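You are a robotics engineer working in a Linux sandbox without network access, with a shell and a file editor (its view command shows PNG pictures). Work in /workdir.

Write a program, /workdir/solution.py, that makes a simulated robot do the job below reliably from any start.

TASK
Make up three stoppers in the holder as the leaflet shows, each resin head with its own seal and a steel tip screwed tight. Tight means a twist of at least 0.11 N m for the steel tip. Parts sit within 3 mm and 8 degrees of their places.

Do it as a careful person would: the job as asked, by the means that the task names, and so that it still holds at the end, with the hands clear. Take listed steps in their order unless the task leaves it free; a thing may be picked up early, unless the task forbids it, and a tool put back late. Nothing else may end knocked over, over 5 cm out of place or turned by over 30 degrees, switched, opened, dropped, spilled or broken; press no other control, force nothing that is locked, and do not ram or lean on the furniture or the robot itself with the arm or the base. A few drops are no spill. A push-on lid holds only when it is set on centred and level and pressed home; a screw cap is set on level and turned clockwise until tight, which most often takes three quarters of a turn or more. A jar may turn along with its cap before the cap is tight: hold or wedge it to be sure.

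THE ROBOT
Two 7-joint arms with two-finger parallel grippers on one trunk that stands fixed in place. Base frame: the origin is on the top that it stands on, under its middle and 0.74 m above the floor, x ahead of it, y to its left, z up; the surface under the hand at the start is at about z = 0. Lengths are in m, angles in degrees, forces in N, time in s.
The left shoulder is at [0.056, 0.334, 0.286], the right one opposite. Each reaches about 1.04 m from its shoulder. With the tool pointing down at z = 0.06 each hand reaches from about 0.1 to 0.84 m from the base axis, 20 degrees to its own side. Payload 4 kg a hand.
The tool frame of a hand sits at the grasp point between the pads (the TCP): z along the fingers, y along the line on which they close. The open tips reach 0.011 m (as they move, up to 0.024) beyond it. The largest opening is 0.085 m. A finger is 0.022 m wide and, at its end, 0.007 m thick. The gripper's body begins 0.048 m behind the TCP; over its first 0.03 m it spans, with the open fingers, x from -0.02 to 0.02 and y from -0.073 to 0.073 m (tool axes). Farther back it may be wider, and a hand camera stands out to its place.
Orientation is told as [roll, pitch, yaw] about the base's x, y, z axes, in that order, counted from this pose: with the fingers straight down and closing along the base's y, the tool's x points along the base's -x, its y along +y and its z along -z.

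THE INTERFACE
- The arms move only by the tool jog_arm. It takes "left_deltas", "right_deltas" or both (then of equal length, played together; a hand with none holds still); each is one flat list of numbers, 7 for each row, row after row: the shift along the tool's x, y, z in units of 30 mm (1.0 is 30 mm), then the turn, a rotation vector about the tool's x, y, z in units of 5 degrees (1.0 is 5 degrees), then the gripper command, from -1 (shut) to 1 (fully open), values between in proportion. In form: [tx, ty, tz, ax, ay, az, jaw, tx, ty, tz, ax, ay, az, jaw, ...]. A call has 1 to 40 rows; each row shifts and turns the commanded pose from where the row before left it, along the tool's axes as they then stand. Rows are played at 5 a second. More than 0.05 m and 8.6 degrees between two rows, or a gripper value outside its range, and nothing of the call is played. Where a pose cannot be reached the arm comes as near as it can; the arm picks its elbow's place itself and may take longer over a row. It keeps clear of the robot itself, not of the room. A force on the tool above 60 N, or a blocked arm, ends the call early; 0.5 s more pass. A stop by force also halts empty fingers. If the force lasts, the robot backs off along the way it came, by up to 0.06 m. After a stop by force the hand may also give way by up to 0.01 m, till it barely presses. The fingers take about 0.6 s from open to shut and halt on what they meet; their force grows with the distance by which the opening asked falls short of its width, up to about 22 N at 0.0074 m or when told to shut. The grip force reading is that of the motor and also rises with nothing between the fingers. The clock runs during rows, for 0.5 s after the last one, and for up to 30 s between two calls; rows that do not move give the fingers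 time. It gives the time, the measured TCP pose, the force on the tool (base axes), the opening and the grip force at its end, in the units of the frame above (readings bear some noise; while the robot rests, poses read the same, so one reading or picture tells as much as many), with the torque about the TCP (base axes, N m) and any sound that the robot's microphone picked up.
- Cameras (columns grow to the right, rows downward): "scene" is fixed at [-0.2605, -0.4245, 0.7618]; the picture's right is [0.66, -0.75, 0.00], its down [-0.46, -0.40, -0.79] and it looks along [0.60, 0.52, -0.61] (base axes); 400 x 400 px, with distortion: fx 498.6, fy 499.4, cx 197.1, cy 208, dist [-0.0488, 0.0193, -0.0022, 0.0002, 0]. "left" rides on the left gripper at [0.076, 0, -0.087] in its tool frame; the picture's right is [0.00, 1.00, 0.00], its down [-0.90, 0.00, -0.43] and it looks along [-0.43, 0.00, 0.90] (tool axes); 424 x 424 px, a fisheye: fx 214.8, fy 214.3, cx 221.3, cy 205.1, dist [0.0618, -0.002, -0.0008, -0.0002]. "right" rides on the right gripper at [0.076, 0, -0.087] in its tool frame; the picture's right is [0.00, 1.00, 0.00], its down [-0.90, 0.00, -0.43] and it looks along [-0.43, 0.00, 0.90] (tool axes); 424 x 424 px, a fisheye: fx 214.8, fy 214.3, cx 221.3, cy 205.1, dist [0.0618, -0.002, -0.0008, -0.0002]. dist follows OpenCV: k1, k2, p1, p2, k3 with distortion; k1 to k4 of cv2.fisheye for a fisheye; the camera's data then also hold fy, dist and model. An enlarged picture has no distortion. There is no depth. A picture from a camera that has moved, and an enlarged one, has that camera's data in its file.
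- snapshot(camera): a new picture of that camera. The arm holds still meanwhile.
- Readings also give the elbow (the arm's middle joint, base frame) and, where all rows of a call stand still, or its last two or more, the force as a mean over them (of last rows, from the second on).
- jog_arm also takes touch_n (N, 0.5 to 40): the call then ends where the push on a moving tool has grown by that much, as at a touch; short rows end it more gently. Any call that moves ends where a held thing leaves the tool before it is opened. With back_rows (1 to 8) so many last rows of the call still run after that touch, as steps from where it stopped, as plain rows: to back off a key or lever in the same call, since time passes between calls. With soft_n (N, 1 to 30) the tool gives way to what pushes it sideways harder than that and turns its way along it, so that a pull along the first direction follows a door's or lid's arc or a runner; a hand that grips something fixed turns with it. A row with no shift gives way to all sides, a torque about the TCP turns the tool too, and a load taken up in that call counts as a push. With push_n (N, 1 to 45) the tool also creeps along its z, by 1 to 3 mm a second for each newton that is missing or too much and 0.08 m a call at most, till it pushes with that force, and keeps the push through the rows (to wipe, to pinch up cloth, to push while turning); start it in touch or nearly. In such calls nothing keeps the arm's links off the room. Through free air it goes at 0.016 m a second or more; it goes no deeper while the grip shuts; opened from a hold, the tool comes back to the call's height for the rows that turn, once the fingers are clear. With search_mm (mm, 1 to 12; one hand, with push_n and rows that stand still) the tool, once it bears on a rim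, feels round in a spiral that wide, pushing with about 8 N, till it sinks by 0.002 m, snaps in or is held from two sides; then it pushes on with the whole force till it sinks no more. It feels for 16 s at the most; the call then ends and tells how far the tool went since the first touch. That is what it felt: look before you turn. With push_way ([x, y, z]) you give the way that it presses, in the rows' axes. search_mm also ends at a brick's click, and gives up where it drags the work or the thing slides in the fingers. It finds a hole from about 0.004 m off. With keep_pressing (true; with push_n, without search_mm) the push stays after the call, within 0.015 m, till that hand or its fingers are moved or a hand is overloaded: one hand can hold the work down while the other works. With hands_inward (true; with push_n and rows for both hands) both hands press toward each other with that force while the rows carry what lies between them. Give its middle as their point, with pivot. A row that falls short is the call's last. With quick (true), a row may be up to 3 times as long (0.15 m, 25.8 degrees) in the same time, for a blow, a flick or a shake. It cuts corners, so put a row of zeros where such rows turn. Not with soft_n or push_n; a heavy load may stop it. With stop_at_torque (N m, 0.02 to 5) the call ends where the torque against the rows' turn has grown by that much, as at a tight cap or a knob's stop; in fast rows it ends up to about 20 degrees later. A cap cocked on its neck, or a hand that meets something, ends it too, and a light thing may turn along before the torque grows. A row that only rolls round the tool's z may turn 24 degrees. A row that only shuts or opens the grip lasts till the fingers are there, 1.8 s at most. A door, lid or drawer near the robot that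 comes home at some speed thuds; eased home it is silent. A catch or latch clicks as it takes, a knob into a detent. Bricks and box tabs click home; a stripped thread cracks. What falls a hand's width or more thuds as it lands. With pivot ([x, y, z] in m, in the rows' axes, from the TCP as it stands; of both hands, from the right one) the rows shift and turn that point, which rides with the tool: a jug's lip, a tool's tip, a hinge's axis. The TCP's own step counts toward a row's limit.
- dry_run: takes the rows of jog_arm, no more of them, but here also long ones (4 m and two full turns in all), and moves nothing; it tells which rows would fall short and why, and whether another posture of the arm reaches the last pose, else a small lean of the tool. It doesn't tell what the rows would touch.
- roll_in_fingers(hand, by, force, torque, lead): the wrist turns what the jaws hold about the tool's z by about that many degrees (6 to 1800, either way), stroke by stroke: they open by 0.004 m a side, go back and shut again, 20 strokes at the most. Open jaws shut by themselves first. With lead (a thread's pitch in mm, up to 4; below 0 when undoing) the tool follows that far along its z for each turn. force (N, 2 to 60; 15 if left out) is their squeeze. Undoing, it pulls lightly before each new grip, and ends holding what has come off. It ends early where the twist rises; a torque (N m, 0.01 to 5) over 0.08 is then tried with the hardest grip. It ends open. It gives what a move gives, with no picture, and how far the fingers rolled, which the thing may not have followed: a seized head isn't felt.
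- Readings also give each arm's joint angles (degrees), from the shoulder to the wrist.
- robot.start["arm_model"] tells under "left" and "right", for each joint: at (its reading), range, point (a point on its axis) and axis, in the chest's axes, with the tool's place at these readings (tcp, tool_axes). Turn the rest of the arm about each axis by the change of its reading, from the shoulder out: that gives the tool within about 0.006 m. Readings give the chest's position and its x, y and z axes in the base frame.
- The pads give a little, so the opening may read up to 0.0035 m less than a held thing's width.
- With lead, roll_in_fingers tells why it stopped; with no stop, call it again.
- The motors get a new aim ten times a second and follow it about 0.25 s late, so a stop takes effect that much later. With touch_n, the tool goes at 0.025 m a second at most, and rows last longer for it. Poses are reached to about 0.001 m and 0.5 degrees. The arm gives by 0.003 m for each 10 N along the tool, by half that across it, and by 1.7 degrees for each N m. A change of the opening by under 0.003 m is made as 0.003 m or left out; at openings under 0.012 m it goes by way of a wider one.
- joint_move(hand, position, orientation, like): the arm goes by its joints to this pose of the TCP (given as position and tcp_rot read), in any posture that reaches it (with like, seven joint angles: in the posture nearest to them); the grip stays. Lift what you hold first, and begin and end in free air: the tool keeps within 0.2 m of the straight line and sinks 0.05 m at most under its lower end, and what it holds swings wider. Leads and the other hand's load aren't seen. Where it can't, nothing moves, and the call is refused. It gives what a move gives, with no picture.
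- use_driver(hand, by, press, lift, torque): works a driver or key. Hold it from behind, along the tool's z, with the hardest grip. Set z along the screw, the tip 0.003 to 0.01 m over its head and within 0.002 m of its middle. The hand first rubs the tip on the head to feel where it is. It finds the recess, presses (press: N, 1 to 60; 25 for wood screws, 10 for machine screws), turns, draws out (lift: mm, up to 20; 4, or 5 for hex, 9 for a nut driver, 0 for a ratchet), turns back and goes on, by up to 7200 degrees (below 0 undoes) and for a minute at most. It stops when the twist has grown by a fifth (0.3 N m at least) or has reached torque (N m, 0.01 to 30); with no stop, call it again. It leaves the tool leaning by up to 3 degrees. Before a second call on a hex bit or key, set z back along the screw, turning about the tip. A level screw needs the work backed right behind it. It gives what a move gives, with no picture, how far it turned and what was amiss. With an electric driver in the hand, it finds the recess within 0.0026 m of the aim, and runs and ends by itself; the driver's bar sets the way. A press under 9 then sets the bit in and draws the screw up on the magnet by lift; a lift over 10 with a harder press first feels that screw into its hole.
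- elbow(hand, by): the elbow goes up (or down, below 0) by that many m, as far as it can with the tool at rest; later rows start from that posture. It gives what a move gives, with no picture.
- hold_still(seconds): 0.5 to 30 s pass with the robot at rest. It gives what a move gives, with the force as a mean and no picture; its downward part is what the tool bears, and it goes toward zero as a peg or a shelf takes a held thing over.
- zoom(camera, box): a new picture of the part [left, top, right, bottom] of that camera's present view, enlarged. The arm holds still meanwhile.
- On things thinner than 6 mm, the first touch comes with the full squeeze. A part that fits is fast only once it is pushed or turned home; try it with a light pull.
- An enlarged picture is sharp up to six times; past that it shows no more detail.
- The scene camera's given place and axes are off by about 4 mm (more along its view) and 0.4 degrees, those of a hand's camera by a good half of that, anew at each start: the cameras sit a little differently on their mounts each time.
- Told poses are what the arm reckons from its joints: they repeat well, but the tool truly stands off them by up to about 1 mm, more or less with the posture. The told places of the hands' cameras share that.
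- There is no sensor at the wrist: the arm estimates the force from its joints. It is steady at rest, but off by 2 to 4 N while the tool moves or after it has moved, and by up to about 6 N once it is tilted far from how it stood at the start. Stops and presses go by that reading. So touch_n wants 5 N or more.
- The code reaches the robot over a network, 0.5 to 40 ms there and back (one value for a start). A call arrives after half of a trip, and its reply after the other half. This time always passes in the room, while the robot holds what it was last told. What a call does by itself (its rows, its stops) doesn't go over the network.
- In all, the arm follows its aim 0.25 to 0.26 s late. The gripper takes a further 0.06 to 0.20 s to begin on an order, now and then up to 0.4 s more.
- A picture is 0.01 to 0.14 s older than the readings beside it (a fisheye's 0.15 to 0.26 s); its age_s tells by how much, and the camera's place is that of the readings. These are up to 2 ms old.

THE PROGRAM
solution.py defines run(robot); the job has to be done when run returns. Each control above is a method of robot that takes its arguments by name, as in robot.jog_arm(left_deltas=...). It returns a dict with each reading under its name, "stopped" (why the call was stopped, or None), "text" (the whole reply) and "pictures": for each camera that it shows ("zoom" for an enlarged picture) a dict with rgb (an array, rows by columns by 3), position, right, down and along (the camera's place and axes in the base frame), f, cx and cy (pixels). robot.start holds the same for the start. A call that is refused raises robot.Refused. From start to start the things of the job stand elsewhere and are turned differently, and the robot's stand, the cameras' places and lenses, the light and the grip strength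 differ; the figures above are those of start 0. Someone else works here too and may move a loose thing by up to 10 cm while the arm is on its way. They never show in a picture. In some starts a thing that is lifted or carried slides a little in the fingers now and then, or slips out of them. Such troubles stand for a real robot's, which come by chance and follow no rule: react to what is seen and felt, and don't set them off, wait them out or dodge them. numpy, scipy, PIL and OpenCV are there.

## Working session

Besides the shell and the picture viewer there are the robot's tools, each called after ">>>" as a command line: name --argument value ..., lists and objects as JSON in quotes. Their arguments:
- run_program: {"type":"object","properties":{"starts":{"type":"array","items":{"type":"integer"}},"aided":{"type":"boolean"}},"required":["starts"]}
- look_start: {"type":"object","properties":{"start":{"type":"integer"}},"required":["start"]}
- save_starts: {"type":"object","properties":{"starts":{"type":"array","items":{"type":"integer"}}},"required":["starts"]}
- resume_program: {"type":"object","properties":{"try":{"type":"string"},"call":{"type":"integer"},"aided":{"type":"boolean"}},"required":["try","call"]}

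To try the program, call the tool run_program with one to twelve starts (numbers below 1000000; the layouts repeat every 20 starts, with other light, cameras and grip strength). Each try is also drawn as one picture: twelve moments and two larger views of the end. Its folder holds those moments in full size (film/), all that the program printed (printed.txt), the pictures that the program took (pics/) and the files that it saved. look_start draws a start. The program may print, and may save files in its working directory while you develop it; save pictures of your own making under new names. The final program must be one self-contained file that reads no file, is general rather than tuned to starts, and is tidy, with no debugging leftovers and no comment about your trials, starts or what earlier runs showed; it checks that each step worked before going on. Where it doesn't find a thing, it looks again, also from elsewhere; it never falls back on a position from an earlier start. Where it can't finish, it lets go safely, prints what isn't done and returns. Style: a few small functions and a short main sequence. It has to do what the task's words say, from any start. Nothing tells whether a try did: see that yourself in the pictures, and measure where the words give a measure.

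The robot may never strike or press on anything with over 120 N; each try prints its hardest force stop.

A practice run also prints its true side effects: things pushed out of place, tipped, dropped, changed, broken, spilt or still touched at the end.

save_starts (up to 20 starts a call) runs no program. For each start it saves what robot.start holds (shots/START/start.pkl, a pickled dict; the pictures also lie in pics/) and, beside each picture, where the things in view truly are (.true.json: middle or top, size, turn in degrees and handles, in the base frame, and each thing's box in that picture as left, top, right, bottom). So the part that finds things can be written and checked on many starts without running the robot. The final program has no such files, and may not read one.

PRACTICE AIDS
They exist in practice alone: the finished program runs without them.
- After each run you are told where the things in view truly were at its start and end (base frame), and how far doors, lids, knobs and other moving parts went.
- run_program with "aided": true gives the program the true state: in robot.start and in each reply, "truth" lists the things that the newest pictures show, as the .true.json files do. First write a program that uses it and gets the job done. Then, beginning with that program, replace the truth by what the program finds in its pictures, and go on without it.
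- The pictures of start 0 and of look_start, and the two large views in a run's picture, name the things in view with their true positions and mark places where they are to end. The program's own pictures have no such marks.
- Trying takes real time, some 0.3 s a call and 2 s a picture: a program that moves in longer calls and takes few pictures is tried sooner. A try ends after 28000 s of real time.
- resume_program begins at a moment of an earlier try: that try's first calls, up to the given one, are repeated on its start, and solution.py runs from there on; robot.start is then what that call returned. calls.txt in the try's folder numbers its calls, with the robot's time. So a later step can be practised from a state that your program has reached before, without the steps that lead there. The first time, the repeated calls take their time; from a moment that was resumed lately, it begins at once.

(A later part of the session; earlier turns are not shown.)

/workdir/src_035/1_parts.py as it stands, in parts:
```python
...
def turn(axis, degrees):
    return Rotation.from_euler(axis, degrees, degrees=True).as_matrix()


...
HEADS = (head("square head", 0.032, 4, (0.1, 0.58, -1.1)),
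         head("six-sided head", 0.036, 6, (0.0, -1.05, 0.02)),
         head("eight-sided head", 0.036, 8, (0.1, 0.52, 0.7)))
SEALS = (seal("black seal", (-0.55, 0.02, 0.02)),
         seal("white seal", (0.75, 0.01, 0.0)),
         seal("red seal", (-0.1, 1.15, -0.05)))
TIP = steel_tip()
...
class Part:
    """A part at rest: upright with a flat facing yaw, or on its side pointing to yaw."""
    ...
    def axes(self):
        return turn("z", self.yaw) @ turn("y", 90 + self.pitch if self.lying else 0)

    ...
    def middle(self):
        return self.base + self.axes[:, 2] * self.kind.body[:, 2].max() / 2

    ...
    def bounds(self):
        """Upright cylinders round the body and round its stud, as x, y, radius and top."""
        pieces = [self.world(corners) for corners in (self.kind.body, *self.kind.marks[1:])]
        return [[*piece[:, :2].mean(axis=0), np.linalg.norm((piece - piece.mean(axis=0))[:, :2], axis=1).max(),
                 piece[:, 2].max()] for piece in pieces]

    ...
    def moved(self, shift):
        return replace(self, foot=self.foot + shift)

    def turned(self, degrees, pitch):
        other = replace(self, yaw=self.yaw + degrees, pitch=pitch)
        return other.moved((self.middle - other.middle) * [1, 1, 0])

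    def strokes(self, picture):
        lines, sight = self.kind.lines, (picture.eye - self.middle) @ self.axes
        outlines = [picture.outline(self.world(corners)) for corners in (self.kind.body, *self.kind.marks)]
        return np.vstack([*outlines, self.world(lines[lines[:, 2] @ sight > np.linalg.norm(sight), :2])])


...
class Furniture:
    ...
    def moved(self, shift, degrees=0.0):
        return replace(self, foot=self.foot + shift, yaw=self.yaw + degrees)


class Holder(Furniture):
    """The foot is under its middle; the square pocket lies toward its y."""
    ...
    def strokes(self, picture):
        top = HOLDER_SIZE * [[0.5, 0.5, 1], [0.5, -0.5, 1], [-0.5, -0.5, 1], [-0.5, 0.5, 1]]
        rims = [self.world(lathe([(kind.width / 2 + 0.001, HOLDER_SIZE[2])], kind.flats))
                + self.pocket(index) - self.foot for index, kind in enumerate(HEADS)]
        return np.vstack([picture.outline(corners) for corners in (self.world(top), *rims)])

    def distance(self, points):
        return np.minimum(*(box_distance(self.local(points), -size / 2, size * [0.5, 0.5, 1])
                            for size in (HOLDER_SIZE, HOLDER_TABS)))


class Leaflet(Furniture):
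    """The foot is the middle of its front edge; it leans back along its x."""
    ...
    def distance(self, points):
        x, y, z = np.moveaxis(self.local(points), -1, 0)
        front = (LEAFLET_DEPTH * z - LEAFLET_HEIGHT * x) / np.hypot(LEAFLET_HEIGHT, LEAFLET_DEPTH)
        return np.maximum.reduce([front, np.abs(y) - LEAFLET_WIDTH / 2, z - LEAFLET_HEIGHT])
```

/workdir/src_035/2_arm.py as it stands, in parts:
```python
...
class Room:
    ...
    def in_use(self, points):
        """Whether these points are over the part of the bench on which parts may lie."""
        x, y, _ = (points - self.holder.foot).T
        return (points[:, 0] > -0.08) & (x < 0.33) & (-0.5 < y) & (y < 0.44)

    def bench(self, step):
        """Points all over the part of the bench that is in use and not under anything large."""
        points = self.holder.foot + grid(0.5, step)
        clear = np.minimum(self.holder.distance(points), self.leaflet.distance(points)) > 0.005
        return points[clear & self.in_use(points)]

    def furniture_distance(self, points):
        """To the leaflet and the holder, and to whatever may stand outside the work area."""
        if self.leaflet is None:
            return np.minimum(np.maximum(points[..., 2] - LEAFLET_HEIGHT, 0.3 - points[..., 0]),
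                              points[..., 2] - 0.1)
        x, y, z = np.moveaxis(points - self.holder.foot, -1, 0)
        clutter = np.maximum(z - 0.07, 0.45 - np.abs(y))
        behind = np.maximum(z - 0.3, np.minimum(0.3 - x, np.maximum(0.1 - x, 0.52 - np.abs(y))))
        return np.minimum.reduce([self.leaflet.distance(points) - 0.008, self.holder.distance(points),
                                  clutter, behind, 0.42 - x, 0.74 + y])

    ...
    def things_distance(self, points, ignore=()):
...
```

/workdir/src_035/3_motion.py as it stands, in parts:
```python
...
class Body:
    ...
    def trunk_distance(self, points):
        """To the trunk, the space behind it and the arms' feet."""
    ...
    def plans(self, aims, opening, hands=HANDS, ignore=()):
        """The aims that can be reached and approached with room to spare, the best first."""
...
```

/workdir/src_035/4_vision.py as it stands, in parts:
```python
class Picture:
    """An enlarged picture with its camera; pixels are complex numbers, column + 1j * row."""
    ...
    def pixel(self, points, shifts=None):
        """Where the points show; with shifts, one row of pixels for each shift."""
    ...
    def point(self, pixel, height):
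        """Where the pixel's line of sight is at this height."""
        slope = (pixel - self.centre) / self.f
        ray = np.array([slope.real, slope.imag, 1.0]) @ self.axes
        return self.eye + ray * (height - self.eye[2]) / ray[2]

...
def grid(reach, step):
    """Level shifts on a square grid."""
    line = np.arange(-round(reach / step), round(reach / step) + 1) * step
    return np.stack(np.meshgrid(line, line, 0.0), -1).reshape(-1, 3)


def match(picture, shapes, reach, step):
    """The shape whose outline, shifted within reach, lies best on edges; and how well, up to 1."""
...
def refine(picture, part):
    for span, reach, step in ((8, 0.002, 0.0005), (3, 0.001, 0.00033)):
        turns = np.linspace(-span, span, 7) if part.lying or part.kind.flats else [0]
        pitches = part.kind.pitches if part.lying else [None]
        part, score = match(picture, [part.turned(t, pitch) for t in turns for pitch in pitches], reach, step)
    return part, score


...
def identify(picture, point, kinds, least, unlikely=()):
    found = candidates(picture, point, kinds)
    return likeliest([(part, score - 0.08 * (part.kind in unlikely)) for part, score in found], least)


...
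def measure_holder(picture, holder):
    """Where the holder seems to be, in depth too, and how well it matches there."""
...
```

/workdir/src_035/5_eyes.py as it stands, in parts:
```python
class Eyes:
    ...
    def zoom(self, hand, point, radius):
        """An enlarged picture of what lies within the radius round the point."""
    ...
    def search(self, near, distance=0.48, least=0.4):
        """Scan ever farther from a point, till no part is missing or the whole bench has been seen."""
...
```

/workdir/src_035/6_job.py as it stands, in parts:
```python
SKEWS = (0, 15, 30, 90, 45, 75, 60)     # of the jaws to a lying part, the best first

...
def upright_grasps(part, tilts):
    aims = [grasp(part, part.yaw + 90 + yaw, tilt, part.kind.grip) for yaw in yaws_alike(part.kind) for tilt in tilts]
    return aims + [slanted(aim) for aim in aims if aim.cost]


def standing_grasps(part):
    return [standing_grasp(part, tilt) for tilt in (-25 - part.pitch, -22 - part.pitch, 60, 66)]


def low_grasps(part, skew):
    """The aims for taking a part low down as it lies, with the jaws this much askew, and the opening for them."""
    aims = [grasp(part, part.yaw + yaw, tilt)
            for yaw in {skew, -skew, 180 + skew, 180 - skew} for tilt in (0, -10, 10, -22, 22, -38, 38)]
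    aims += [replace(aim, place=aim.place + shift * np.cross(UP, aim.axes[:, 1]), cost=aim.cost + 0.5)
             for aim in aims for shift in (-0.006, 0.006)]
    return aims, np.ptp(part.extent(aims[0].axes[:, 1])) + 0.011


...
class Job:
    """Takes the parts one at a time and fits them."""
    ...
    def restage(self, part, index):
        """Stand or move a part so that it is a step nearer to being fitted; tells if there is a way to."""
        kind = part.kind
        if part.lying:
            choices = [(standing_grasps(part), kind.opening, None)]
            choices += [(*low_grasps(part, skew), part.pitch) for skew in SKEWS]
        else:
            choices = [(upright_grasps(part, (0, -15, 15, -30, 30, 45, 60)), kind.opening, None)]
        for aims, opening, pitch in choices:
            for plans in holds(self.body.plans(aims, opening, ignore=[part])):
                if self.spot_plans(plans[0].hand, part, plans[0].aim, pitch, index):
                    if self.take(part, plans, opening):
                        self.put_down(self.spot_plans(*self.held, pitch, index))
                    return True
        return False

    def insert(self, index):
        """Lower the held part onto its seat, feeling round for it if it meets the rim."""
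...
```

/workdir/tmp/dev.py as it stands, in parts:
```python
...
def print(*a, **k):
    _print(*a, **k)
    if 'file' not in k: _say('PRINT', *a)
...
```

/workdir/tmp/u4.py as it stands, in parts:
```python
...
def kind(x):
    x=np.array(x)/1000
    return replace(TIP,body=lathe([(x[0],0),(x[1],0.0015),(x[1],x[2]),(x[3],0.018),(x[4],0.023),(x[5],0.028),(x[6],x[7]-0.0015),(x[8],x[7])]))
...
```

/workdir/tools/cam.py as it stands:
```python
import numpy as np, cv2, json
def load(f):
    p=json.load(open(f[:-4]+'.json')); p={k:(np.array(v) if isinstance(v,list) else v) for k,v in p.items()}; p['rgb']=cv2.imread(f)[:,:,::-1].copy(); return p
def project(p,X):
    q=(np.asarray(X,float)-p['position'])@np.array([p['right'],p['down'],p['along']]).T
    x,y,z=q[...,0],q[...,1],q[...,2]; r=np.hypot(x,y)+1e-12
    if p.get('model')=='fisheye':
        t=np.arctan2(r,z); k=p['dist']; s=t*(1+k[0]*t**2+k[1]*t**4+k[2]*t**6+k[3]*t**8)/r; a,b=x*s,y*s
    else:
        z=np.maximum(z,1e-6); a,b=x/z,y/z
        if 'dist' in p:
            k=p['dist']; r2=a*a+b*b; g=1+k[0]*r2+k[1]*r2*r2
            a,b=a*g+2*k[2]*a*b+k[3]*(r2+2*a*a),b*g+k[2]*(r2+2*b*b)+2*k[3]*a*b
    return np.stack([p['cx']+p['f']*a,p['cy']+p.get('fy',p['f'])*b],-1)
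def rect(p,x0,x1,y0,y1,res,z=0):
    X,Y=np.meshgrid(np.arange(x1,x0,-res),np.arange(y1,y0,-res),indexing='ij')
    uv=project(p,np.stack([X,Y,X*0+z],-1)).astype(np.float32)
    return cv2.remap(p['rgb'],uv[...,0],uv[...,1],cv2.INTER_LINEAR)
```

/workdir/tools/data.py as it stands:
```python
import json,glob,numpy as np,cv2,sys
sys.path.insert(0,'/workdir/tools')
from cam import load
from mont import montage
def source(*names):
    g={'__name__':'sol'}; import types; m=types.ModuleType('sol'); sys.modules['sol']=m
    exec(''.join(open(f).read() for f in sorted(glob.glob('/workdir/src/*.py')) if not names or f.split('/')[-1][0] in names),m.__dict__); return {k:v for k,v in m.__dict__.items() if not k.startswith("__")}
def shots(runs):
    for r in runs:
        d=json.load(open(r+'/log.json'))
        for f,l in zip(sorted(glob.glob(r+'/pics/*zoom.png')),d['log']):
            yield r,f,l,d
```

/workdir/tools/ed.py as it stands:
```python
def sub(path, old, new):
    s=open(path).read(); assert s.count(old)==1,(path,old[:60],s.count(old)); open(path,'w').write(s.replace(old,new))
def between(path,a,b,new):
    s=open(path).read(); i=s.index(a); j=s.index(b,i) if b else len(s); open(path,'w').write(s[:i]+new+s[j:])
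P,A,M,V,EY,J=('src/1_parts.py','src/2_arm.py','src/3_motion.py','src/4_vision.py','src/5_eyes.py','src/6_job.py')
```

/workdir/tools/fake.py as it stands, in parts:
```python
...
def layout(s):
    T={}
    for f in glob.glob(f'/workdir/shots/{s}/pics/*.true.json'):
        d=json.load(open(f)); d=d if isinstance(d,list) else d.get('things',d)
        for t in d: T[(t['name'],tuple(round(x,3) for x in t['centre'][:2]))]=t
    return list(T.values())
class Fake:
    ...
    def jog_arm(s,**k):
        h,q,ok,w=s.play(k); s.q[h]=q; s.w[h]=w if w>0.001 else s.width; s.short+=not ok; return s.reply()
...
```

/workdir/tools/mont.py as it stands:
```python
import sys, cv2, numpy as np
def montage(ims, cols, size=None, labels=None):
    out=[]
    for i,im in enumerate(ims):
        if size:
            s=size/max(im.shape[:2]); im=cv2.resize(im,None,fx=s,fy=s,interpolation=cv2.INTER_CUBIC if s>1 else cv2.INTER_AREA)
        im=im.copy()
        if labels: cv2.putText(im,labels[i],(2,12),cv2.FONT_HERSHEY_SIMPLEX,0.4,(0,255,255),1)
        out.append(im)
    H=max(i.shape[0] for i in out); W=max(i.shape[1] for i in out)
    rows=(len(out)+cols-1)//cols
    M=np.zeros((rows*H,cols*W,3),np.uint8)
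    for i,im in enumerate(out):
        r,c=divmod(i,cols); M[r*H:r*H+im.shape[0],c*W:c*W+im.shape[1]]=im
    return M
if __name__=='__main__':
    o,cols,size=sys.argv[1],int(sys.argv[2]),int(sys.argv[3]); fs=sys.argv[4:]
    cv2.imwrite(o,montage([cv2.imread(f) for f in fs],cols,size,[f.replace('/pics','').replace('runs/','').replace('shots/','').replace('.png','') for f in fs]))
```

View /workdir/tmp/m.png

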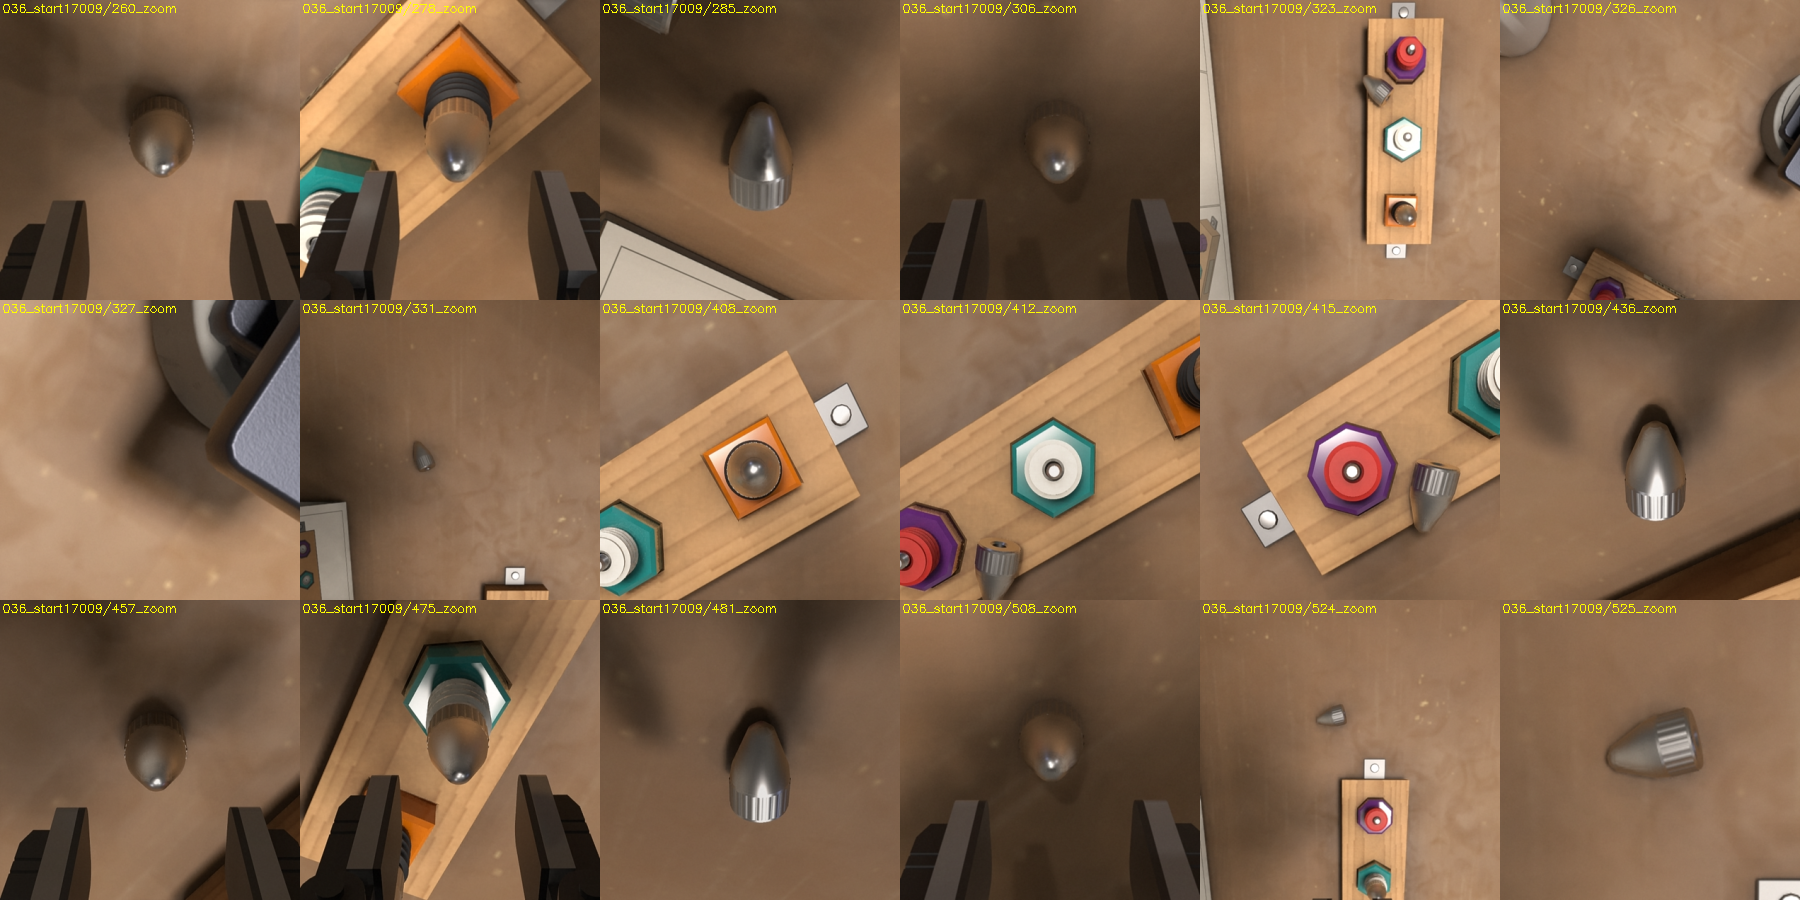

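```bash
cd /workdir; cp solution.py tmp/clean_035.py; cat > solution.py <<'E'
import numpy as np
def run(robot):
    s=robot.start
    h=min(('left','right'),key=lambda h:s[h+'_position'][2])
    r=robot.snapshot(camera=h)
    print(h,s[h+'_position'],s[h+'_tcp_rot'],s[h+'_gripper_width'])
    for t in r['truth']:
        if 'tip' in t['name'] or 'head' in t['name']: print(t['name'],t['centre'],t['tilt'],t['foot_top_z'])
E
```

```text
(no output)
```

>>> resume_program --try "036_start17009" --call 269 --aided true

```text
start 17009: the program ran to its end; ended at 569 s after 1 calls; force stops 0; side effects: st tip2 is still touched; picture: runs/037_start17009/film.png
truly, at the start (base frame, m): square resin head middle [0.29, 0.176, 0.028], turned 62.0 degrees; ribbed seal middle [0.351, -0.159, 0.011], turned 70.0 degrees; six-sided resin head middle [0.401, 0.191, 0.028], turned -178.0 degrees; ribbed seal middle [0.168, 0.091, 0.011], turned 132.0 degrees; eight-sided resin head middle [0.147, -0.126, 0.028], turned -87.0 degrees; ribbed seal middle [0.238, -0.341, 0.011], turned 159.0 degrees; steel tip middle [0.409, -0.002, 0.009], turned -32.0 degrees; steel tip middle [0.379, -0.286, 0.009], turned -18.0 degrees; steel tip middle [0.398, -0.223, 0.009], turned 175.0 degrees; leaflet middle [0.564, -0.025, 0.133], turned -90.0 degrees; pouring funnel middle [0.39, 0.41, 0.027], turned 90.0 degrees; funnel block middle [0.39, 0.41, 0.01], turned -90.0 degrees; thumb nut middle [0.285, 0.37, 0.008], turned 90.0 degrees; ball stopper pattern middle [0.295, 0.445, 0.022], turned -90.0 degrees; thumb nut middle [0.215, 0.37, 0.008], turned 90.0 degrees; locating dome middle [0.425, 0.49, 0.009], turned 90.0 degrees
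truly, at the end (base frame, m): square resin head middle [0.27, 0.047, 0.043], turned 88.0 degrees; ribbed seal middle [0.27, 0.047, 0.052], turned 82.0 degrees; six-sided resin head middle [0.27, -0.025, 0.043], turned -150.0 degrees; ribbed seal middle [0.269, -0.025, 0.052], turned 102.0 degrees; eight-sided resin head middle [0.27, -0.096, 0.043], turned -90.0 degrees; ribbed seal middle [0.271, -0.096, 0.052], turned -140.0 degrees; steel tip middle [0.27, 0.047, 0.078], turned 84.0 degrees; steel tip middle [0.379, -0.286, 0.009], turned -18.0 degrees; steel tip middle [0.274, -0.022, 0.121], turned -134.0 degrees; leaflet middle [0.564, -0.025, 0.133], turned -90.0 degrees; thumb nut middle [0.285, 0.37, 0.008], turned 90.0 degrees; thumb nut middle [0.215, 0.37, 0.008], turned 90.0 degrees
left [0.2707, -0.0235, 0.1306] [0.2, 0.2, 29.8] 0.0196
square resin head [0.27, 0.047, 0.043] 0 [0.015, 0.07]
six-sided resin head [0.27, -0.025, 0.043] 0 [0.015, 0.07]
eight-sided resin head [0.27, -0.096, 0.043] 0 [0.015, 0.07]
steel tip [0.27, 0.047, 0.078] 0 [0.063, 0.094]
steel tip [0.379, -0.286, 0.009] 103 [-0.006, 0.024]
steel tip [0.274, -0.022, 0.121] 0 [0.105, 0.136]
```

```bash
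cd /workdir; cp tmp/clean_035.py solution.py; cat > tmp/g1.py <<'E'
import sys,glob; sys.path.insert(0,'tools')
from data import *
globals().update(source())
R='runs/036_start17009'
ims=[];lab=[]
for n in (260,306,457,508):
    d=load(f'{R}/pics/{n}_zoom.png'); pic=Picture(d,np.zeros(3)); H,W=d['rgb'].shape[:2]
    m=pic.point(complex(W/2,H/2),0.0155)*[1,1,0]
    seen=identify(pic,m,[TIP],0.3)
    print(n,W,'expected',np.round(m*1000,1),'seen',np.round(seen.foot*1000,1),seen.lying,'score',round(refine(pic,seen)[1],2))
    along=pic.axes[1]*[1,1,0]; along/=np.linalg.norm(along)
    print('   score along x:',[round(float(match(pic,[seen.moved(along*k/1000)],0.0,0.0004)[1]),2) for k in np.arange(-5,5.1,.5)])
    g=d['rgb'][:,:,::-1].astype(np.float32); g=np.uint8(np.clip((g-np.percentile(g,8))/(np.percentile(g,97)-np.percentile(g,8))*255,0,255))
    g=cv2.resize(g,None,fx=2,fy=2,interpolation=cv2.INTER_CUBIC); o=g.copy()
    for a,b in pic.pixel(seen.strokes(pic))*2: cv2.line(o,(int(a.real),int(a.imag)),(int(b.real),int(b.imag)),(0,255,0),1)
    c=slice(int(W*.55),int(W*1.45)); ims+=[g[c,c],o[c,c]]; lab+=[str(n),'']
cv2.imwrite('tmp/m.png',montage(ims,4,400,lab))
E
python3 tmp/g1.py
```

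```text
260 424 expected [361.5 -81.7   0. ] seen [358.5 -84.2   0. ] False score 0.55
   score along x: [0.16, 0.19, 0.23, 0.28, 0.29, 0.29, 0.35, 0.45, 0.49, 0.5, 0.55, 0.32, 0.25, 0.12, 0.11, 0.07, 0.07, 0.2, 0.23, 0.21, 0.09]
306 424 expected [ 269.9 -323.6    0. ] seen [ 270.4 -321.1    0. ] False score 0.33
   score along x: [0.03, 0.02, 0.02, 0.03, 0.07, 0.1, 0.1, 0.14, 0.2, 0.28, 0.33, 0.3, 0.27, 0.2, 0.14, 0.07, 0.08, 0.08, 0.12, 0.16, 0.16]
457 424 expected [361.7  36.    0. ] seen [358.9  36.8   0. ] False score 0.49
   score along x: [0.26, 0.3, 0.33, 0.32, 0.29, 0.27, 0.31, 0.39, 0.34, 0.46, 0.49, 0.43, 0.24, 0.08, 0.03, -0.02, -0.02, -0.03, 0.01, 0.13, 0.14]
508 424 expected [ 329.1 -323.7    0. ] seen [ 328.1 -322.2    0. ] False score 0.42
   score along x: [0.16, 0.13, 0.13, 0.13, 0.18, 0.21, 0.21, 0.25, 0.31, 0.38, 0.42, 0.29, 0.19, 0.21, 0.18, 0.11, 0.11, 0.12, 0.13, 0.19, 0.18]
```

View /workdir/tmp/m.png

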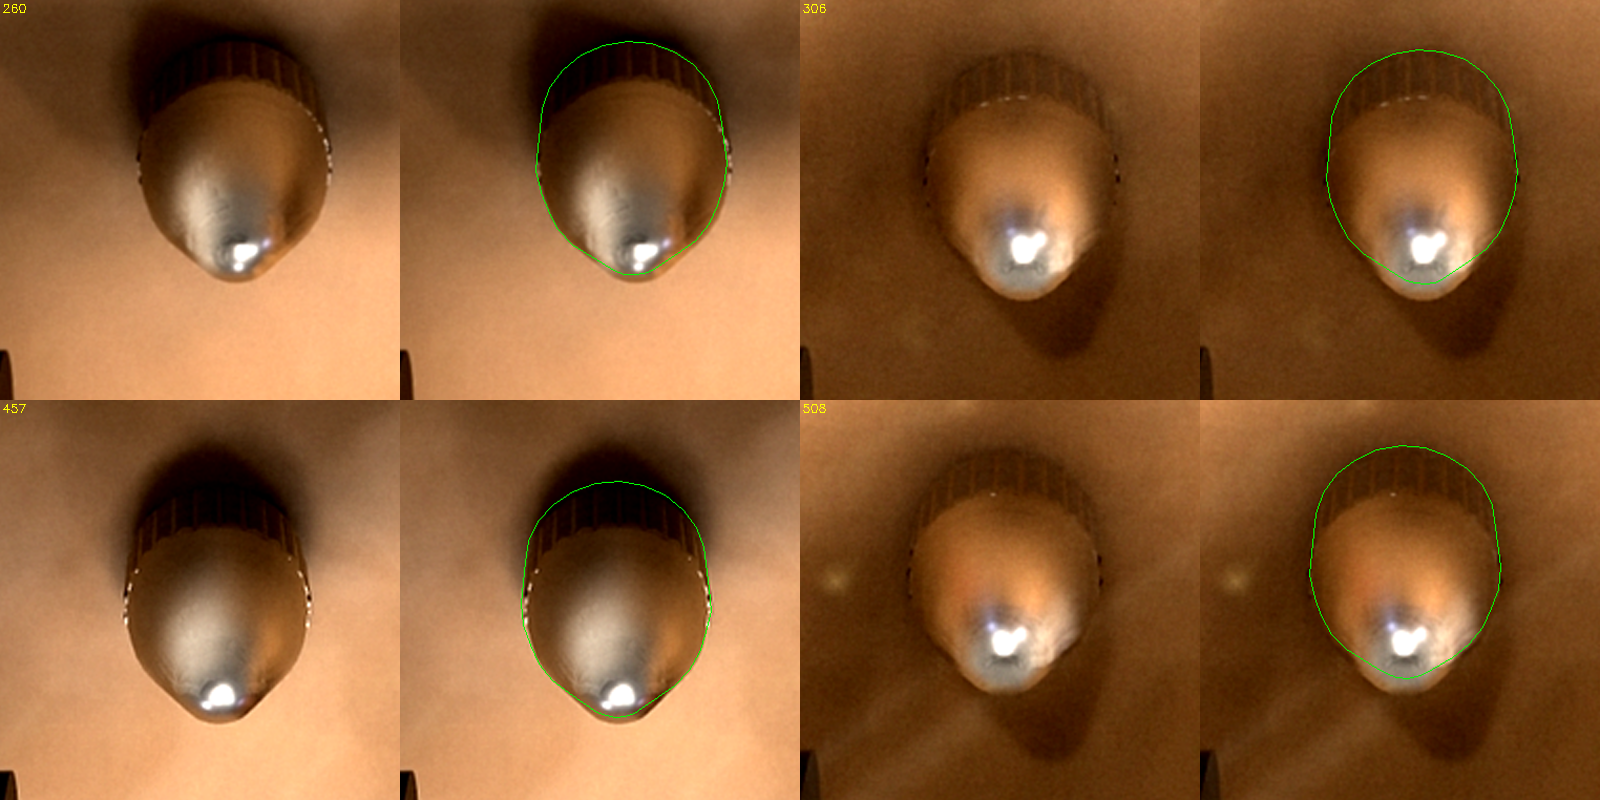

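```bash
cd /workdir; cat > tmp/g2.py <<'E'
import sys,glob; sys.path.insert(0,'tools')
from data import *
globals().update(source())
R='runs/036_start17009'
rows, feet = [0.1 * np.eye(8)[2:]], [np.zeros(6)]
for i,n in enumerate((27,32,40,56,65,70)):
    d=load(f'{R}/pics/{n:03d}_zoom.png'); pic=Picture(d,np.zeros(3))
    h,s=measure_holder(pic,Holder(np.array([0.27,-0.025,0]),0.))
    print(n,np.round((h.foot-[0.27,-0.025,0])*1000,1),round(h.yaw,2),round(s,2),'in camera axes',np.round(pic.axes@(h.foot-[0.27,-0.025,0])*1000,1),np.round(pic.eye,2))
    if s>0.55: rows.append(np.c_[np.eye(3, 2), np.kron(np.eye(2)[i//3], -pic.axes.T)]); feet.append(h.foot)
sol=np.linalg.lstsq(np.vstack(rows), np.concatenate(feet), rcond=None)[0]; print(np.round(sol*1000,1))
for n,off in ((260,sol[5:]),(306,sol[2:5]),(457,sol[5:]),(508,sol[2:5])):
    d=load(f'{R}/pics/{n}_zoom.png'); pic=Picture(d,off); H,W=d['rgb'].shape[:2]
    m=pic.point(complex(W/2,H/2),0.0155)*[1,1,0]; seen=identify(pic,m,[TIP],0.3)
    print(n,np.round(seen.foot*1000,1),round(refine(pic,seen)[1],2),np.round(pic.eye*1000),np.round(pic.axes[1],2),{k:v for k,v in d.items() if k in('camera','of','name')})
E
python3 tmp/g2.py; cat runs/036_start17009/pics/306_zoom.json | head -c 600; sed -n '240,264p' runs/036_start17009/calls.txt | tr '\n' ';'
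```

```text
27 [-2.   1.8  2.8] 0.0 0.79 in camera axes [ 2.5 -0.  -2.9] [ 0.27 -0.02  0.31]
32 [-1.5  0.5  2.3] -0.1 0.8 in camera axes [ 1.5  1.1 -2.1] [ 0.27 -0.02  0.31]
40 [1.3 1.  2.8] 0.0 0.8 in camera axes [-0.3 -0.8 -3.2] [ 0.27 -0.02  0.31]
56 [ 3.5  1.2 -2.8] 0.1 0.8 in camera axes [2.8 1.6 3.4] [ 0.27 -0.02  0.31]
65 [-0.8  0.5 -2.8] 0.2 0.78 in camera axes [-0.   0.1  3. ] [ 0.27 -0.02  0.31]
70 [ 0.7 -1.  -2.5] 0.1 0.77 in camera axes [ 1.2 -0.8  2.4] [ 0.27 -0.02  0.31]
[270.5 -23.8  -1.4   0.3   2.8  -1.6  -0.6  -3. ]
260 [360.5 -85.3   0. ] 0.41 [ 368. -160.  175.] [-0.08  0.9   0.43] {}
306 [ 269.9 -322.4    0. ] 0.37 [ 212. -277.  169.] [ 0.69 -0.58  0.43] {}
457 [360.4  37.5   0. ] 0.48 [413. -22. 176.] [-0.58  0.69  0.43] {}
508 [ 327.6 -323.1    0. ] 0.44 [ 272. -276.  170.] [ 0.69 -0.58  0.43] {}
{"position": [0.2118, -0.2745, 0.1718], "right": [0.6401, 0.7683, 0.0006], "down": [0.694, -0.5785, 0.4287], "along": [0.3297, -0.274, -0.9034], "f": 804.7, "cx": 215.0, "cy": 204.1, "age_s": 0.217}240 512.9 s joint_move;241 512.9 s dry_run;242 513.6 s jog_arm;243 513.6 s zoom;244 518.3 s jog_arm;245 519.2 s jog_arm;246 521.4 s jog_arm;247 526.1 s joint_move;248 528.6 s joint_move;249 531.2 s joint_move;250 533.2 s joint_move;251 535.5 s joint_move;252 535.5 s dry_run;253 540.3 s jog_arm;254 541.6 s jog_arm;255 542.5 s jog_arm;256 544.4 s jog_arm;257 547.9 s joint_move;258 550.5 s joint_move;259 553.2 s joint_move;260 555.9 s joint_move;261 555.9 s dry_run;262 557.1 s jog_arm;263 557.1 s zoom;264 561.8 s jog_arm;
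```

```bash
cd /workdir; cat > tmp/e15.py <<'E'
import sys; sys.path.insert(0,'tools')
from ed import *
sub(A,'''        return (points[:, 0] > -0.08) & (x < 0.33) & (-0.5 < y) & (y < 0.44)
''','''        return (points[:, 0] > -0.08) & (x < 0.37) & (-0.62 < y) & (y < 0.44) & (x + np.abs(y) < 0.68)
''')
sub(A,"self.holder.foot + grid(0.5, step)","self.holder.foot + grid(0.6, step)")
sub(A,'''"""To the leaflet and the holder, and to whatever may stand outside the work area."""''','''"""To the leaflet and the holder, the walls, and whatever stands on the left and in the far corners."""''')
sub(A,'''        clutter = np.maximum(z - 0.07, 0.45 - np.abs(y))
        behind = np.maximum(z - 0.3, np.minimum(0.3 - x, np.maximum(0.1 - x, 0.52 - np.abs(y))))
''','''        left, corners = np.maximum(z - 0.07, 0.45 - y), np.maximum(z - 0.3, 0.7 * (0.72 - x - np.abs(y)))
''')
sub(A,"clutter, behind, 0.42 - x, 0.74 + y])","left, corners, 0.4 - x, 0.74 + y])")
E
python3 tmp/e15.py; cat > tools/reachmap.py <<'E'
"""for each layout and part: places 6 and 10 cm away at which no first grasp is found"""
import sys; sys.path.insert(0,'/workdir/tools')
from fake import *
def can(job,p):
    b=job.body
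    if not p.lying:
        return bool(b.plans(upright_grasps(p,(0,)),p.kind.opening,ignore=[p]) or b.plans(upright_grasps(p,(-15,15,-30,30,45,60)),p.kind.opening,ignore=[p]))
    return bool(b.plans(standing_grasps(p),p.kind.opening,ignore=[p])) or any(b.plans(*low_grasps(p,s),ignore=[p]) for s in SKEWS)
for n in map(int,sys.argv[1:]):
    T=layout(n); job=Job(Fake(n)); room=job.room; rng=np.random.default_rng(n)
    fb=[t for t in T if t['name']=='funnel block']; c=np.array(fb[0]['centre'][:2])-[0.12,0.435] if fb else np.array([0.22,-0.225])
    room.holder=Holder(np.r_[c,0],0.0); L=[t for t in T if t['name']=='leaflet'][0]; ly=(L['yaw']+45)%90-45
    room.leaflet=Leaflet(np.r_[L['centre'][:2],0]-turn('z',ly)@[0.0965,0,0],ly)
    room.others=[np.r_[c+o,0] for o in ([.015,.395],[-.055,.395],[.12,.435])]
    bad=[];N=0
    for t in T:
        p=np.r_[t['centre'][:2],0]
        if 'resin head' in t['name']: P=Part([h for h in HEADS if h.name[:3]==t['name'][:3]][0],p,t['yaw'])
        elif 'seal' in t['name']: P=Part(SEALS[0],p)
        elif t['name']=='steel tip': P=Part(TIP,p).turned(t['yaw'],13)
        else: continue
        for r in (0.06,0.1):
            for a in rng.uniform(0,6.3)+np.arange(8)*np.pi/4:
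                q=P.moved(r*np.array([np.cos(a),np.sin(a),0])); m=q.middle[None]; R=q.bounds[0][2]
                g=[room.things_distance(m)[0],room.holder.distance(m)[0],room.leaflet.distance(m)[0],job.body.trunk_distance(m)[0]]
                if min(g)<R+0.005: continue
                N+=1
                if not(room.in_use(m)[0] and can(job,q)): bad.append((q.kind.name[:5],np.round(q.middle[:2]*100).astype(int).tolist(),'OHLT'[int(np.argmin(g))]+str(round((min(g)-R)*1000))))
    print(n,f'{len(bad)}/{N}',' '.join(f'{a}{b}{c}' for a,b,c in bad),flush=True)
E
export OMP_NUM_THREADS=1 OPENBLAS_NUM_THREADS=1; nohup python3 tools/reachmap.py $(seq 0 19) > tmp/f1.txt 2>&1 &
cat > solution.py <<'E'
import numpy as np
def run(robot):
    s=robot.start
    h=min(('left','right'),key=lambda h:s[h+'_position'][2])
    r=robot.snapshot(camera=h)
    print(h,s[h+'_position'],s[h+'_tcp_rot'],s[h+'_gripper_width'],s[h+'_joint angles'])
    for t in r['truth']:
        if 'tip' in t['name']: print(t['name'],t['centre'],t['tilt'],t['foot_top_z'])
    robot.jog_arm(**{h+'_deltas':[0,0,0.5,0,0,0,-0.247]*4})
    r=robot.jog_arm(**{h+'_deltas':[0,0,0,0,0,0,-0.247]}); print(r[h+'_position'])
    robot.zoom(camera=h,box=[150,150,290,290])
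E
```

```text
(no output)
```

>>> resume_program --try "036_start17009" --call 263 --aided true

```text
start 17009: the program ran to its end; ended at 559 s after 4 calls; force stops 0; side effects: none; picture: runs/038_start17009/film.png
truly, at the start (base frame, m): square resin head middle [0.29, 0.176, 0.028], turned 62.0 degrees; ribbed seal middle [0.351, -0.159, 0.011], turned 70.0 degrees; six-sided resin head middle [0.401, 0.191, 0.028], turned -178.0 degrees; ribbed seal middle [0.168, 0.091, 0.011], turned 132.0 degrees; eight-sided resin head middle [0.147, -0.126, 0.028], turned -87.0 degrees; ribbed seal middle [0.238, -0.341, 0.011], turned 159.0 degrees; steel tip middle [0.409, -0.002, 0.009], turned -32.0 degrees; steel tip middle [0.379, -0.286, 0.009], turned -18.0 degrees; steel tip middle [0.398, -0.223, 0.009], turned 175.0 degrees; leaflet middle [0.564, -0.025, 0.133], turned -90.0 degrees; pouring funnel middle [0.39, 0.41, 0.027], turned 90.0 degrees; funnel block middle [0.39, 0.41, 0.01], turned -90.0 degrees; thumb nut middle [0.285, 0.37, 0.008], turned 90.0 degrees; ball stopper pattern middle [0.295, 0.445, 0.022], turned -90.0 degrees; thumb nut middle [0.215, 0.37, 0.008], turned 90.0 degrees; locating dome middle [0.425, 0.49, 0.009], turned 90.0 degrees
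truly, at the end (base frame, m): square resin head middle [0.27, 0.047, 0.043], turned 88.0 degrees; ribbed seal middle [0.27, 0.047, 0.052], turned 82.0 degrees; six-sided resin head middle [0.27, -0.025, 0.043], turned -150.0 degrees; ribbed seal middle [0.269, -0.025, 0.052], turned 102.0 degrees; eight-sided resin head middle [0.27, -0.096, 0.043], turned -90.0 degrees; ribbed seal middle [0.271, -0.096, 0.052], turned -140.0 degrees; steel tip middle [0.27, 0.047, 0.078], turned 84.0 degrees; steel tip middle [0.379, -0.286, 0.009], turned -18.0 degrees; steel tip middle [0.272, -0.324, 0.016], turned 156.0 degrees; spray can middle [0.615, -0.505, 0.089], turned -115.0 degrees; leaflet middle [0.564, -0.025, 0.133], turned -90.0 degrees; gloss paint tin middle [0.585, -0.625, 0.059], turned -80.0 degrees
left [0.2704, -0.3242, 0.0855] [0.0, 0.1, -39.8] 0.0317 [71.3, 64.9, -2.8, 38.0, 2.5, 77.2, 146.8]
steel tip [0.27, 0.047, 0.078] 0 [0.063, 0.094]
steel tip [0.379, -0.286, 0.009] 103 [-0.006, 0.024]
steel tip [0.272, -0.324, 0.016] 0 [0.0, 0.031]
[0.2701, -0.3239, 0.0261]
```

```bash
cd /workdir; cp tmp/clean_035.py solution.py; cat tools/recs.py; cat tmp/f1.txt; grep -h -c search_mm runs/028_*/log.txt runs/034_*/log.txt | tr '\n' ' '
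```

```text
import sys; sys.path.insert(0,'/workdir/tmp')
from t1 import *
def recs(runs):
    for run in runs:
        F=sorted(glob.glob(run+'/pics/*zoom.png'),key=lambda f:int(f.split('/')[-1].split('_')[0]))
        for r in json.load(open(run+'/records.json')):
            if 'zoom' in r and r['zoom']<len(F): r['file']=F[r['zoom']]; r['run']=run[5:]; r['point']=np.array(r['point']); yield r
def picture(r):
    p=Picture(load(r['file']),np.zeros(3)); p.eye=np.array(r['eye']); return p
def crop(r,pic,c,shapes=(),half=0.028,size=260):
    im=np.clip(cv2.imread(r['file'])*1.5,0,255).astype(np.uint8); p=pic.pixel(np.array(c)[None])[0]; k=size/2/(pic.scale(np.array(c))*half)
    im=cv2.warpAffine(im,np.float32([[k,0,size/2-p.real*k],[0,k,size/2-p.imag*k]]),(size,size),flags=cv2.INTER_CUBIC)
    for shape,col in zip(shapes,((0,255,0),(0,0,255))):
        for a,b in (pic.pixel(shape.strokes(pic))-p)*k+size/2*(1+1j): cv2.line(im,(int(a.real*16),int(a.imag*16)),(int(b.real*16),int(b.imag*16)),col,1,cv2.LINE_AA,4)
    return im
KINDS={k.name:k for k in (*HEADS,*SEALS,TIP)}
0 0/121 
1 0/109 
2 1/101 steel[29, 21]O10
3 0/106 
4 1/107 steel[7, 1]T8
5 0/114 
6 0/121 
7 0/115 
8 2/98 steel[8, 0]T14 steel[7, -1]T7
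9 0/119 
10 0/119 
11 0/114 
12 0/119 
13 0/111 
14 0/113 
15 0/123 
16 0/113 
17 1/109 squar[5, -6]T6
18 0/124 
19 1/114 steel[39, 30]O13
2 3 0 3 0 0 2 3 0 0 0 3 0 2 
```

```bash
cd /workdir; R=runs/036_start14004; ls $R/pics | grep zoom.png | sed 's/_zoom.png//' | tr '\n' ' '; awk '$4!="zoom"&&$4!="hold_still"&&$4!="joint_move"{printf "%s%s ",$1,substr($4,1,1)}' $R/calls.txt | cut -c1-1200
```

```text
017 021 027 035 051 056 063 066 067 068 069 071 072 076 077 078 083 084 085 090 091 092 093 094 095 112 124 129 138 139 144 158 159 169 175 176 177 180 181 185 189 190 196 200 201 207 210 213 219 222 227 231 235 236 246 254 255 260 263 264 268 273 277 280 283 287 288 289 290 293 294 298 302 303 304 309 314 315 316 328 329 330 335 342 343 351 356 357 363 367 370 376 377 381 385 388 389 392 393 398 403 404 405 410 411 414 417 420 426 430 433 436 441 445 448 452 453 454 458 462 467 468 473 476 477 478 479 484 485 489 490 491 494 495 507 524 525 529 532 533 537 546 552 562 568 581 585 596 600 612 617 637 654 660 678 696 713 718 743 747 763 764 765 770 794 811 1j 2j 3j 4j 87d 88j 90j 91j 92j 95d 96j 97j 98j 102d 103j 105j 106j 107j 115d 116j 118j 119j 120j 122d 123j 124j 125j 126j 291d 292j 294j 295j 296j 455d 456j 458j 459j 460j 462d 463j 464j 465j 466j 467j 468j 469j 476d 477j 484d 485j 487j 488j 489j 491d 492j 493j 494j 498d 499j 501j 502j 503j 506d 507j 508j 509j 514d 515j 517j 518j 519j 522d 523j 524j 525j 526j 527j 530d 531j 533j 534j 535j 538d 539j 540j 541j 542j 545d 546j 548j 549j 550j 553d 554j 555j 556j 557j 561d 562j 564j 565j 566j 571d 572j 573j 574j 575j 580d 581j 583j 584j 585j 588d 589j 590j 591r 592r 593j 594j 595r 596j 597j 602d 603j 605j 606j 607j 610d 611j 612j 613j 614j 619d 620j 622j 623j 624j 628d 629j 630j 631j 632j 636d 637j 639j 640j 641j 645d 646j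 647r 648r 649j 650j 651r 652j 653j 657d 658j 660j 661j 662j 672d 673j 674j 675j 676j 679d 680j 683d 684j 686j 687j 688j 705d 706j 708j 709j 710j 714d 715j 716j 717j 718j 729d 730j 732j 733j 734j 737d 738j 739r 740r 741j 742j 743r 744j 745j 
```

```bash
cd /workdir; R=runs/036_start14004; python3 tools/mont.py tmp/m.png 7 250 $(for n in 124 129 138 139 144 158 159 169 175 176 177 315 316 328 329 330 494 495 507 524 525 529 532 533 537 546 552 562; do echo $R/pics/${n}_zoom.png; done)
```

```text
(no output)
```

View /workdir/tmp/m.png

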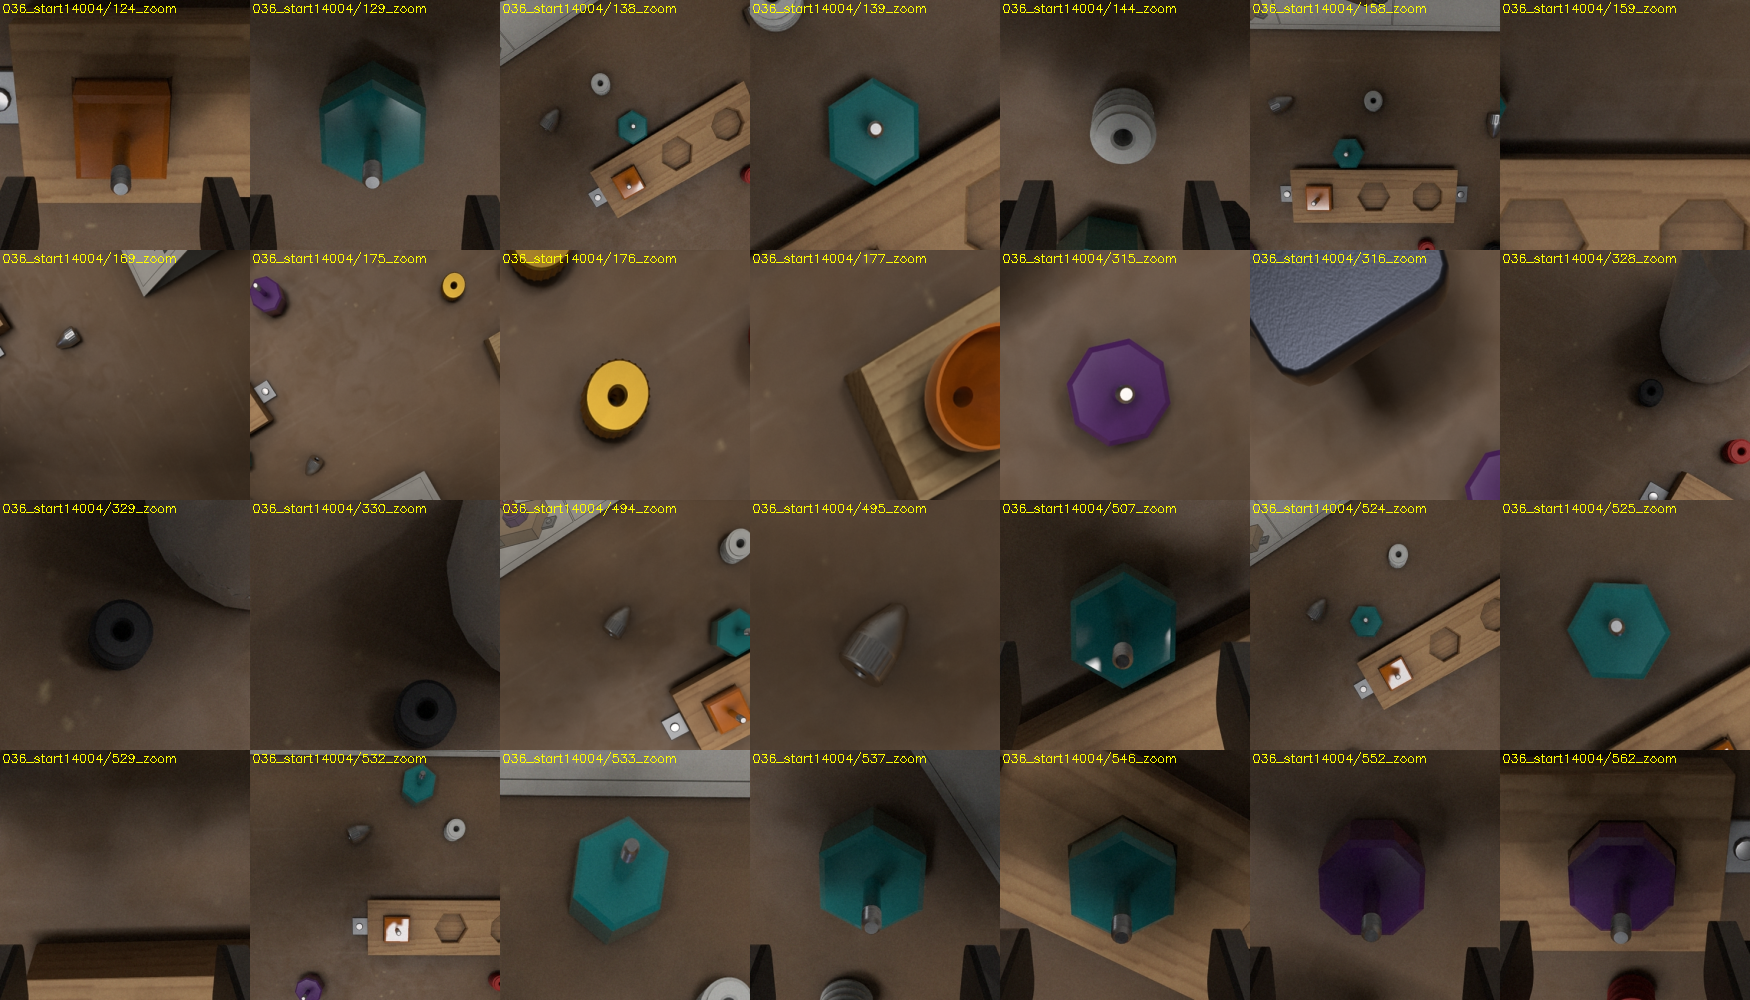

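```bash
cd /workdir; cat > tmp/e16.py <<'E'
import sys; sys.path.insert(0,'tools')
from ed import *
sub(J,'''        kind = part.kind
        if part.lying:
            choices = [(standing_grasps(part), kind.opening, None)]
            choices += [(*low_grasps(part, skew), part.pitch) for skew in SKEWS]
        else:
            choices = [(upright_grasps(part, (0, -15, 15, -30, 30, 45, 60)), kind.opening, None)]
        for aims, opening, pitch in choices:
''','''        best = standing_grasps(part) if part.lying else upright_grasps(part, (0, -15, 15, -30, 30, 45, 60))
        choices = [(best, part.kind.opening, None), *((*low_grasps(part, skew), part.pitch) for skew in SKEWS)]
        for aims, opening, pitch in choices:
''')
sub(J,"# of the jaws to a lying part, the best first","# of the jaws to a part, the best first")
sub(J,"taking a part low down as it lies,","taking a part low down as it rests,")
E
python3 tmp/e16.py; cat > tmp/g3.py <<'E'
import sys,glob,json,re,pickle; sys.path.insert(0,'tools')
import numpy as np
from cam import load
out=[]
for run in sorted(glob.glob('runs/02[3-7]_*')+glob.glob('runs/029_*')+glob.glob('runs/03[0-4]_*')):
    try: R=json.load(open(run+'/records.json'))
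    except Exception: continue
    F=sorted(glob.glob(run+'/pics/*zoom.png'),key=lambda f:int(f.split('/')[-1].split('_')[0]))
    for r in R:
        if r.get('out') in (None,'confirm') or len(r['kinds'])!=1 or 'pitch None' not in r['out'] or r['zoom']>=len(F): continue
        k=r['kinds'][0]; T=[t for t in r['truth'] if k.split()[-1] in t['name'] and t['tilt'] in (0,180) and t['centre'][2]<0.03]
        if len(T)!=1: continue
        m=np.array(eval(re.search(r'\[.*\]',r['out'])[0]))/1000; d=json.load(open(F[r['zoom']][:-4]+'.json'))
        a=np.array(d['along'])*[1,1,0]; a/=np.linalg.norm(a); e=(m-T[0]['centre'])*[1000,1000,0]
        out.append((k.split()[-1],e@a,e@d['right'],run,F[r['zoom']],r['eye'],T[0]['centre']))
pickle.dump(out,open('tmp/bias.pkl','wb'))
for k in ('head','seal','tip'):
    E=np.array([o[1:3] for o in out if o[0]==k]); print(k,len(E),'mean',E.mean(0).round(2),'sd',E.std(0).round(2),'min',E.min(0).round(1),'max',E.max(0).round(1))
E
python3 tmp/g3.py
```

```text
head 97 mean [0.17 0.26] sd [0.88 0.71] min [-1.9 -1.4] max [2.4 1.9]
seal 85 mean [-0.02  0.13] sd [0.67 0.89] min [-1.7 -2. ] max [1.7 1.6]
tip 89 mean [-0.19  0.2 ] sd [0.88 0.83] min [-2.5 -1.9] max [1.7 2.2]
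```

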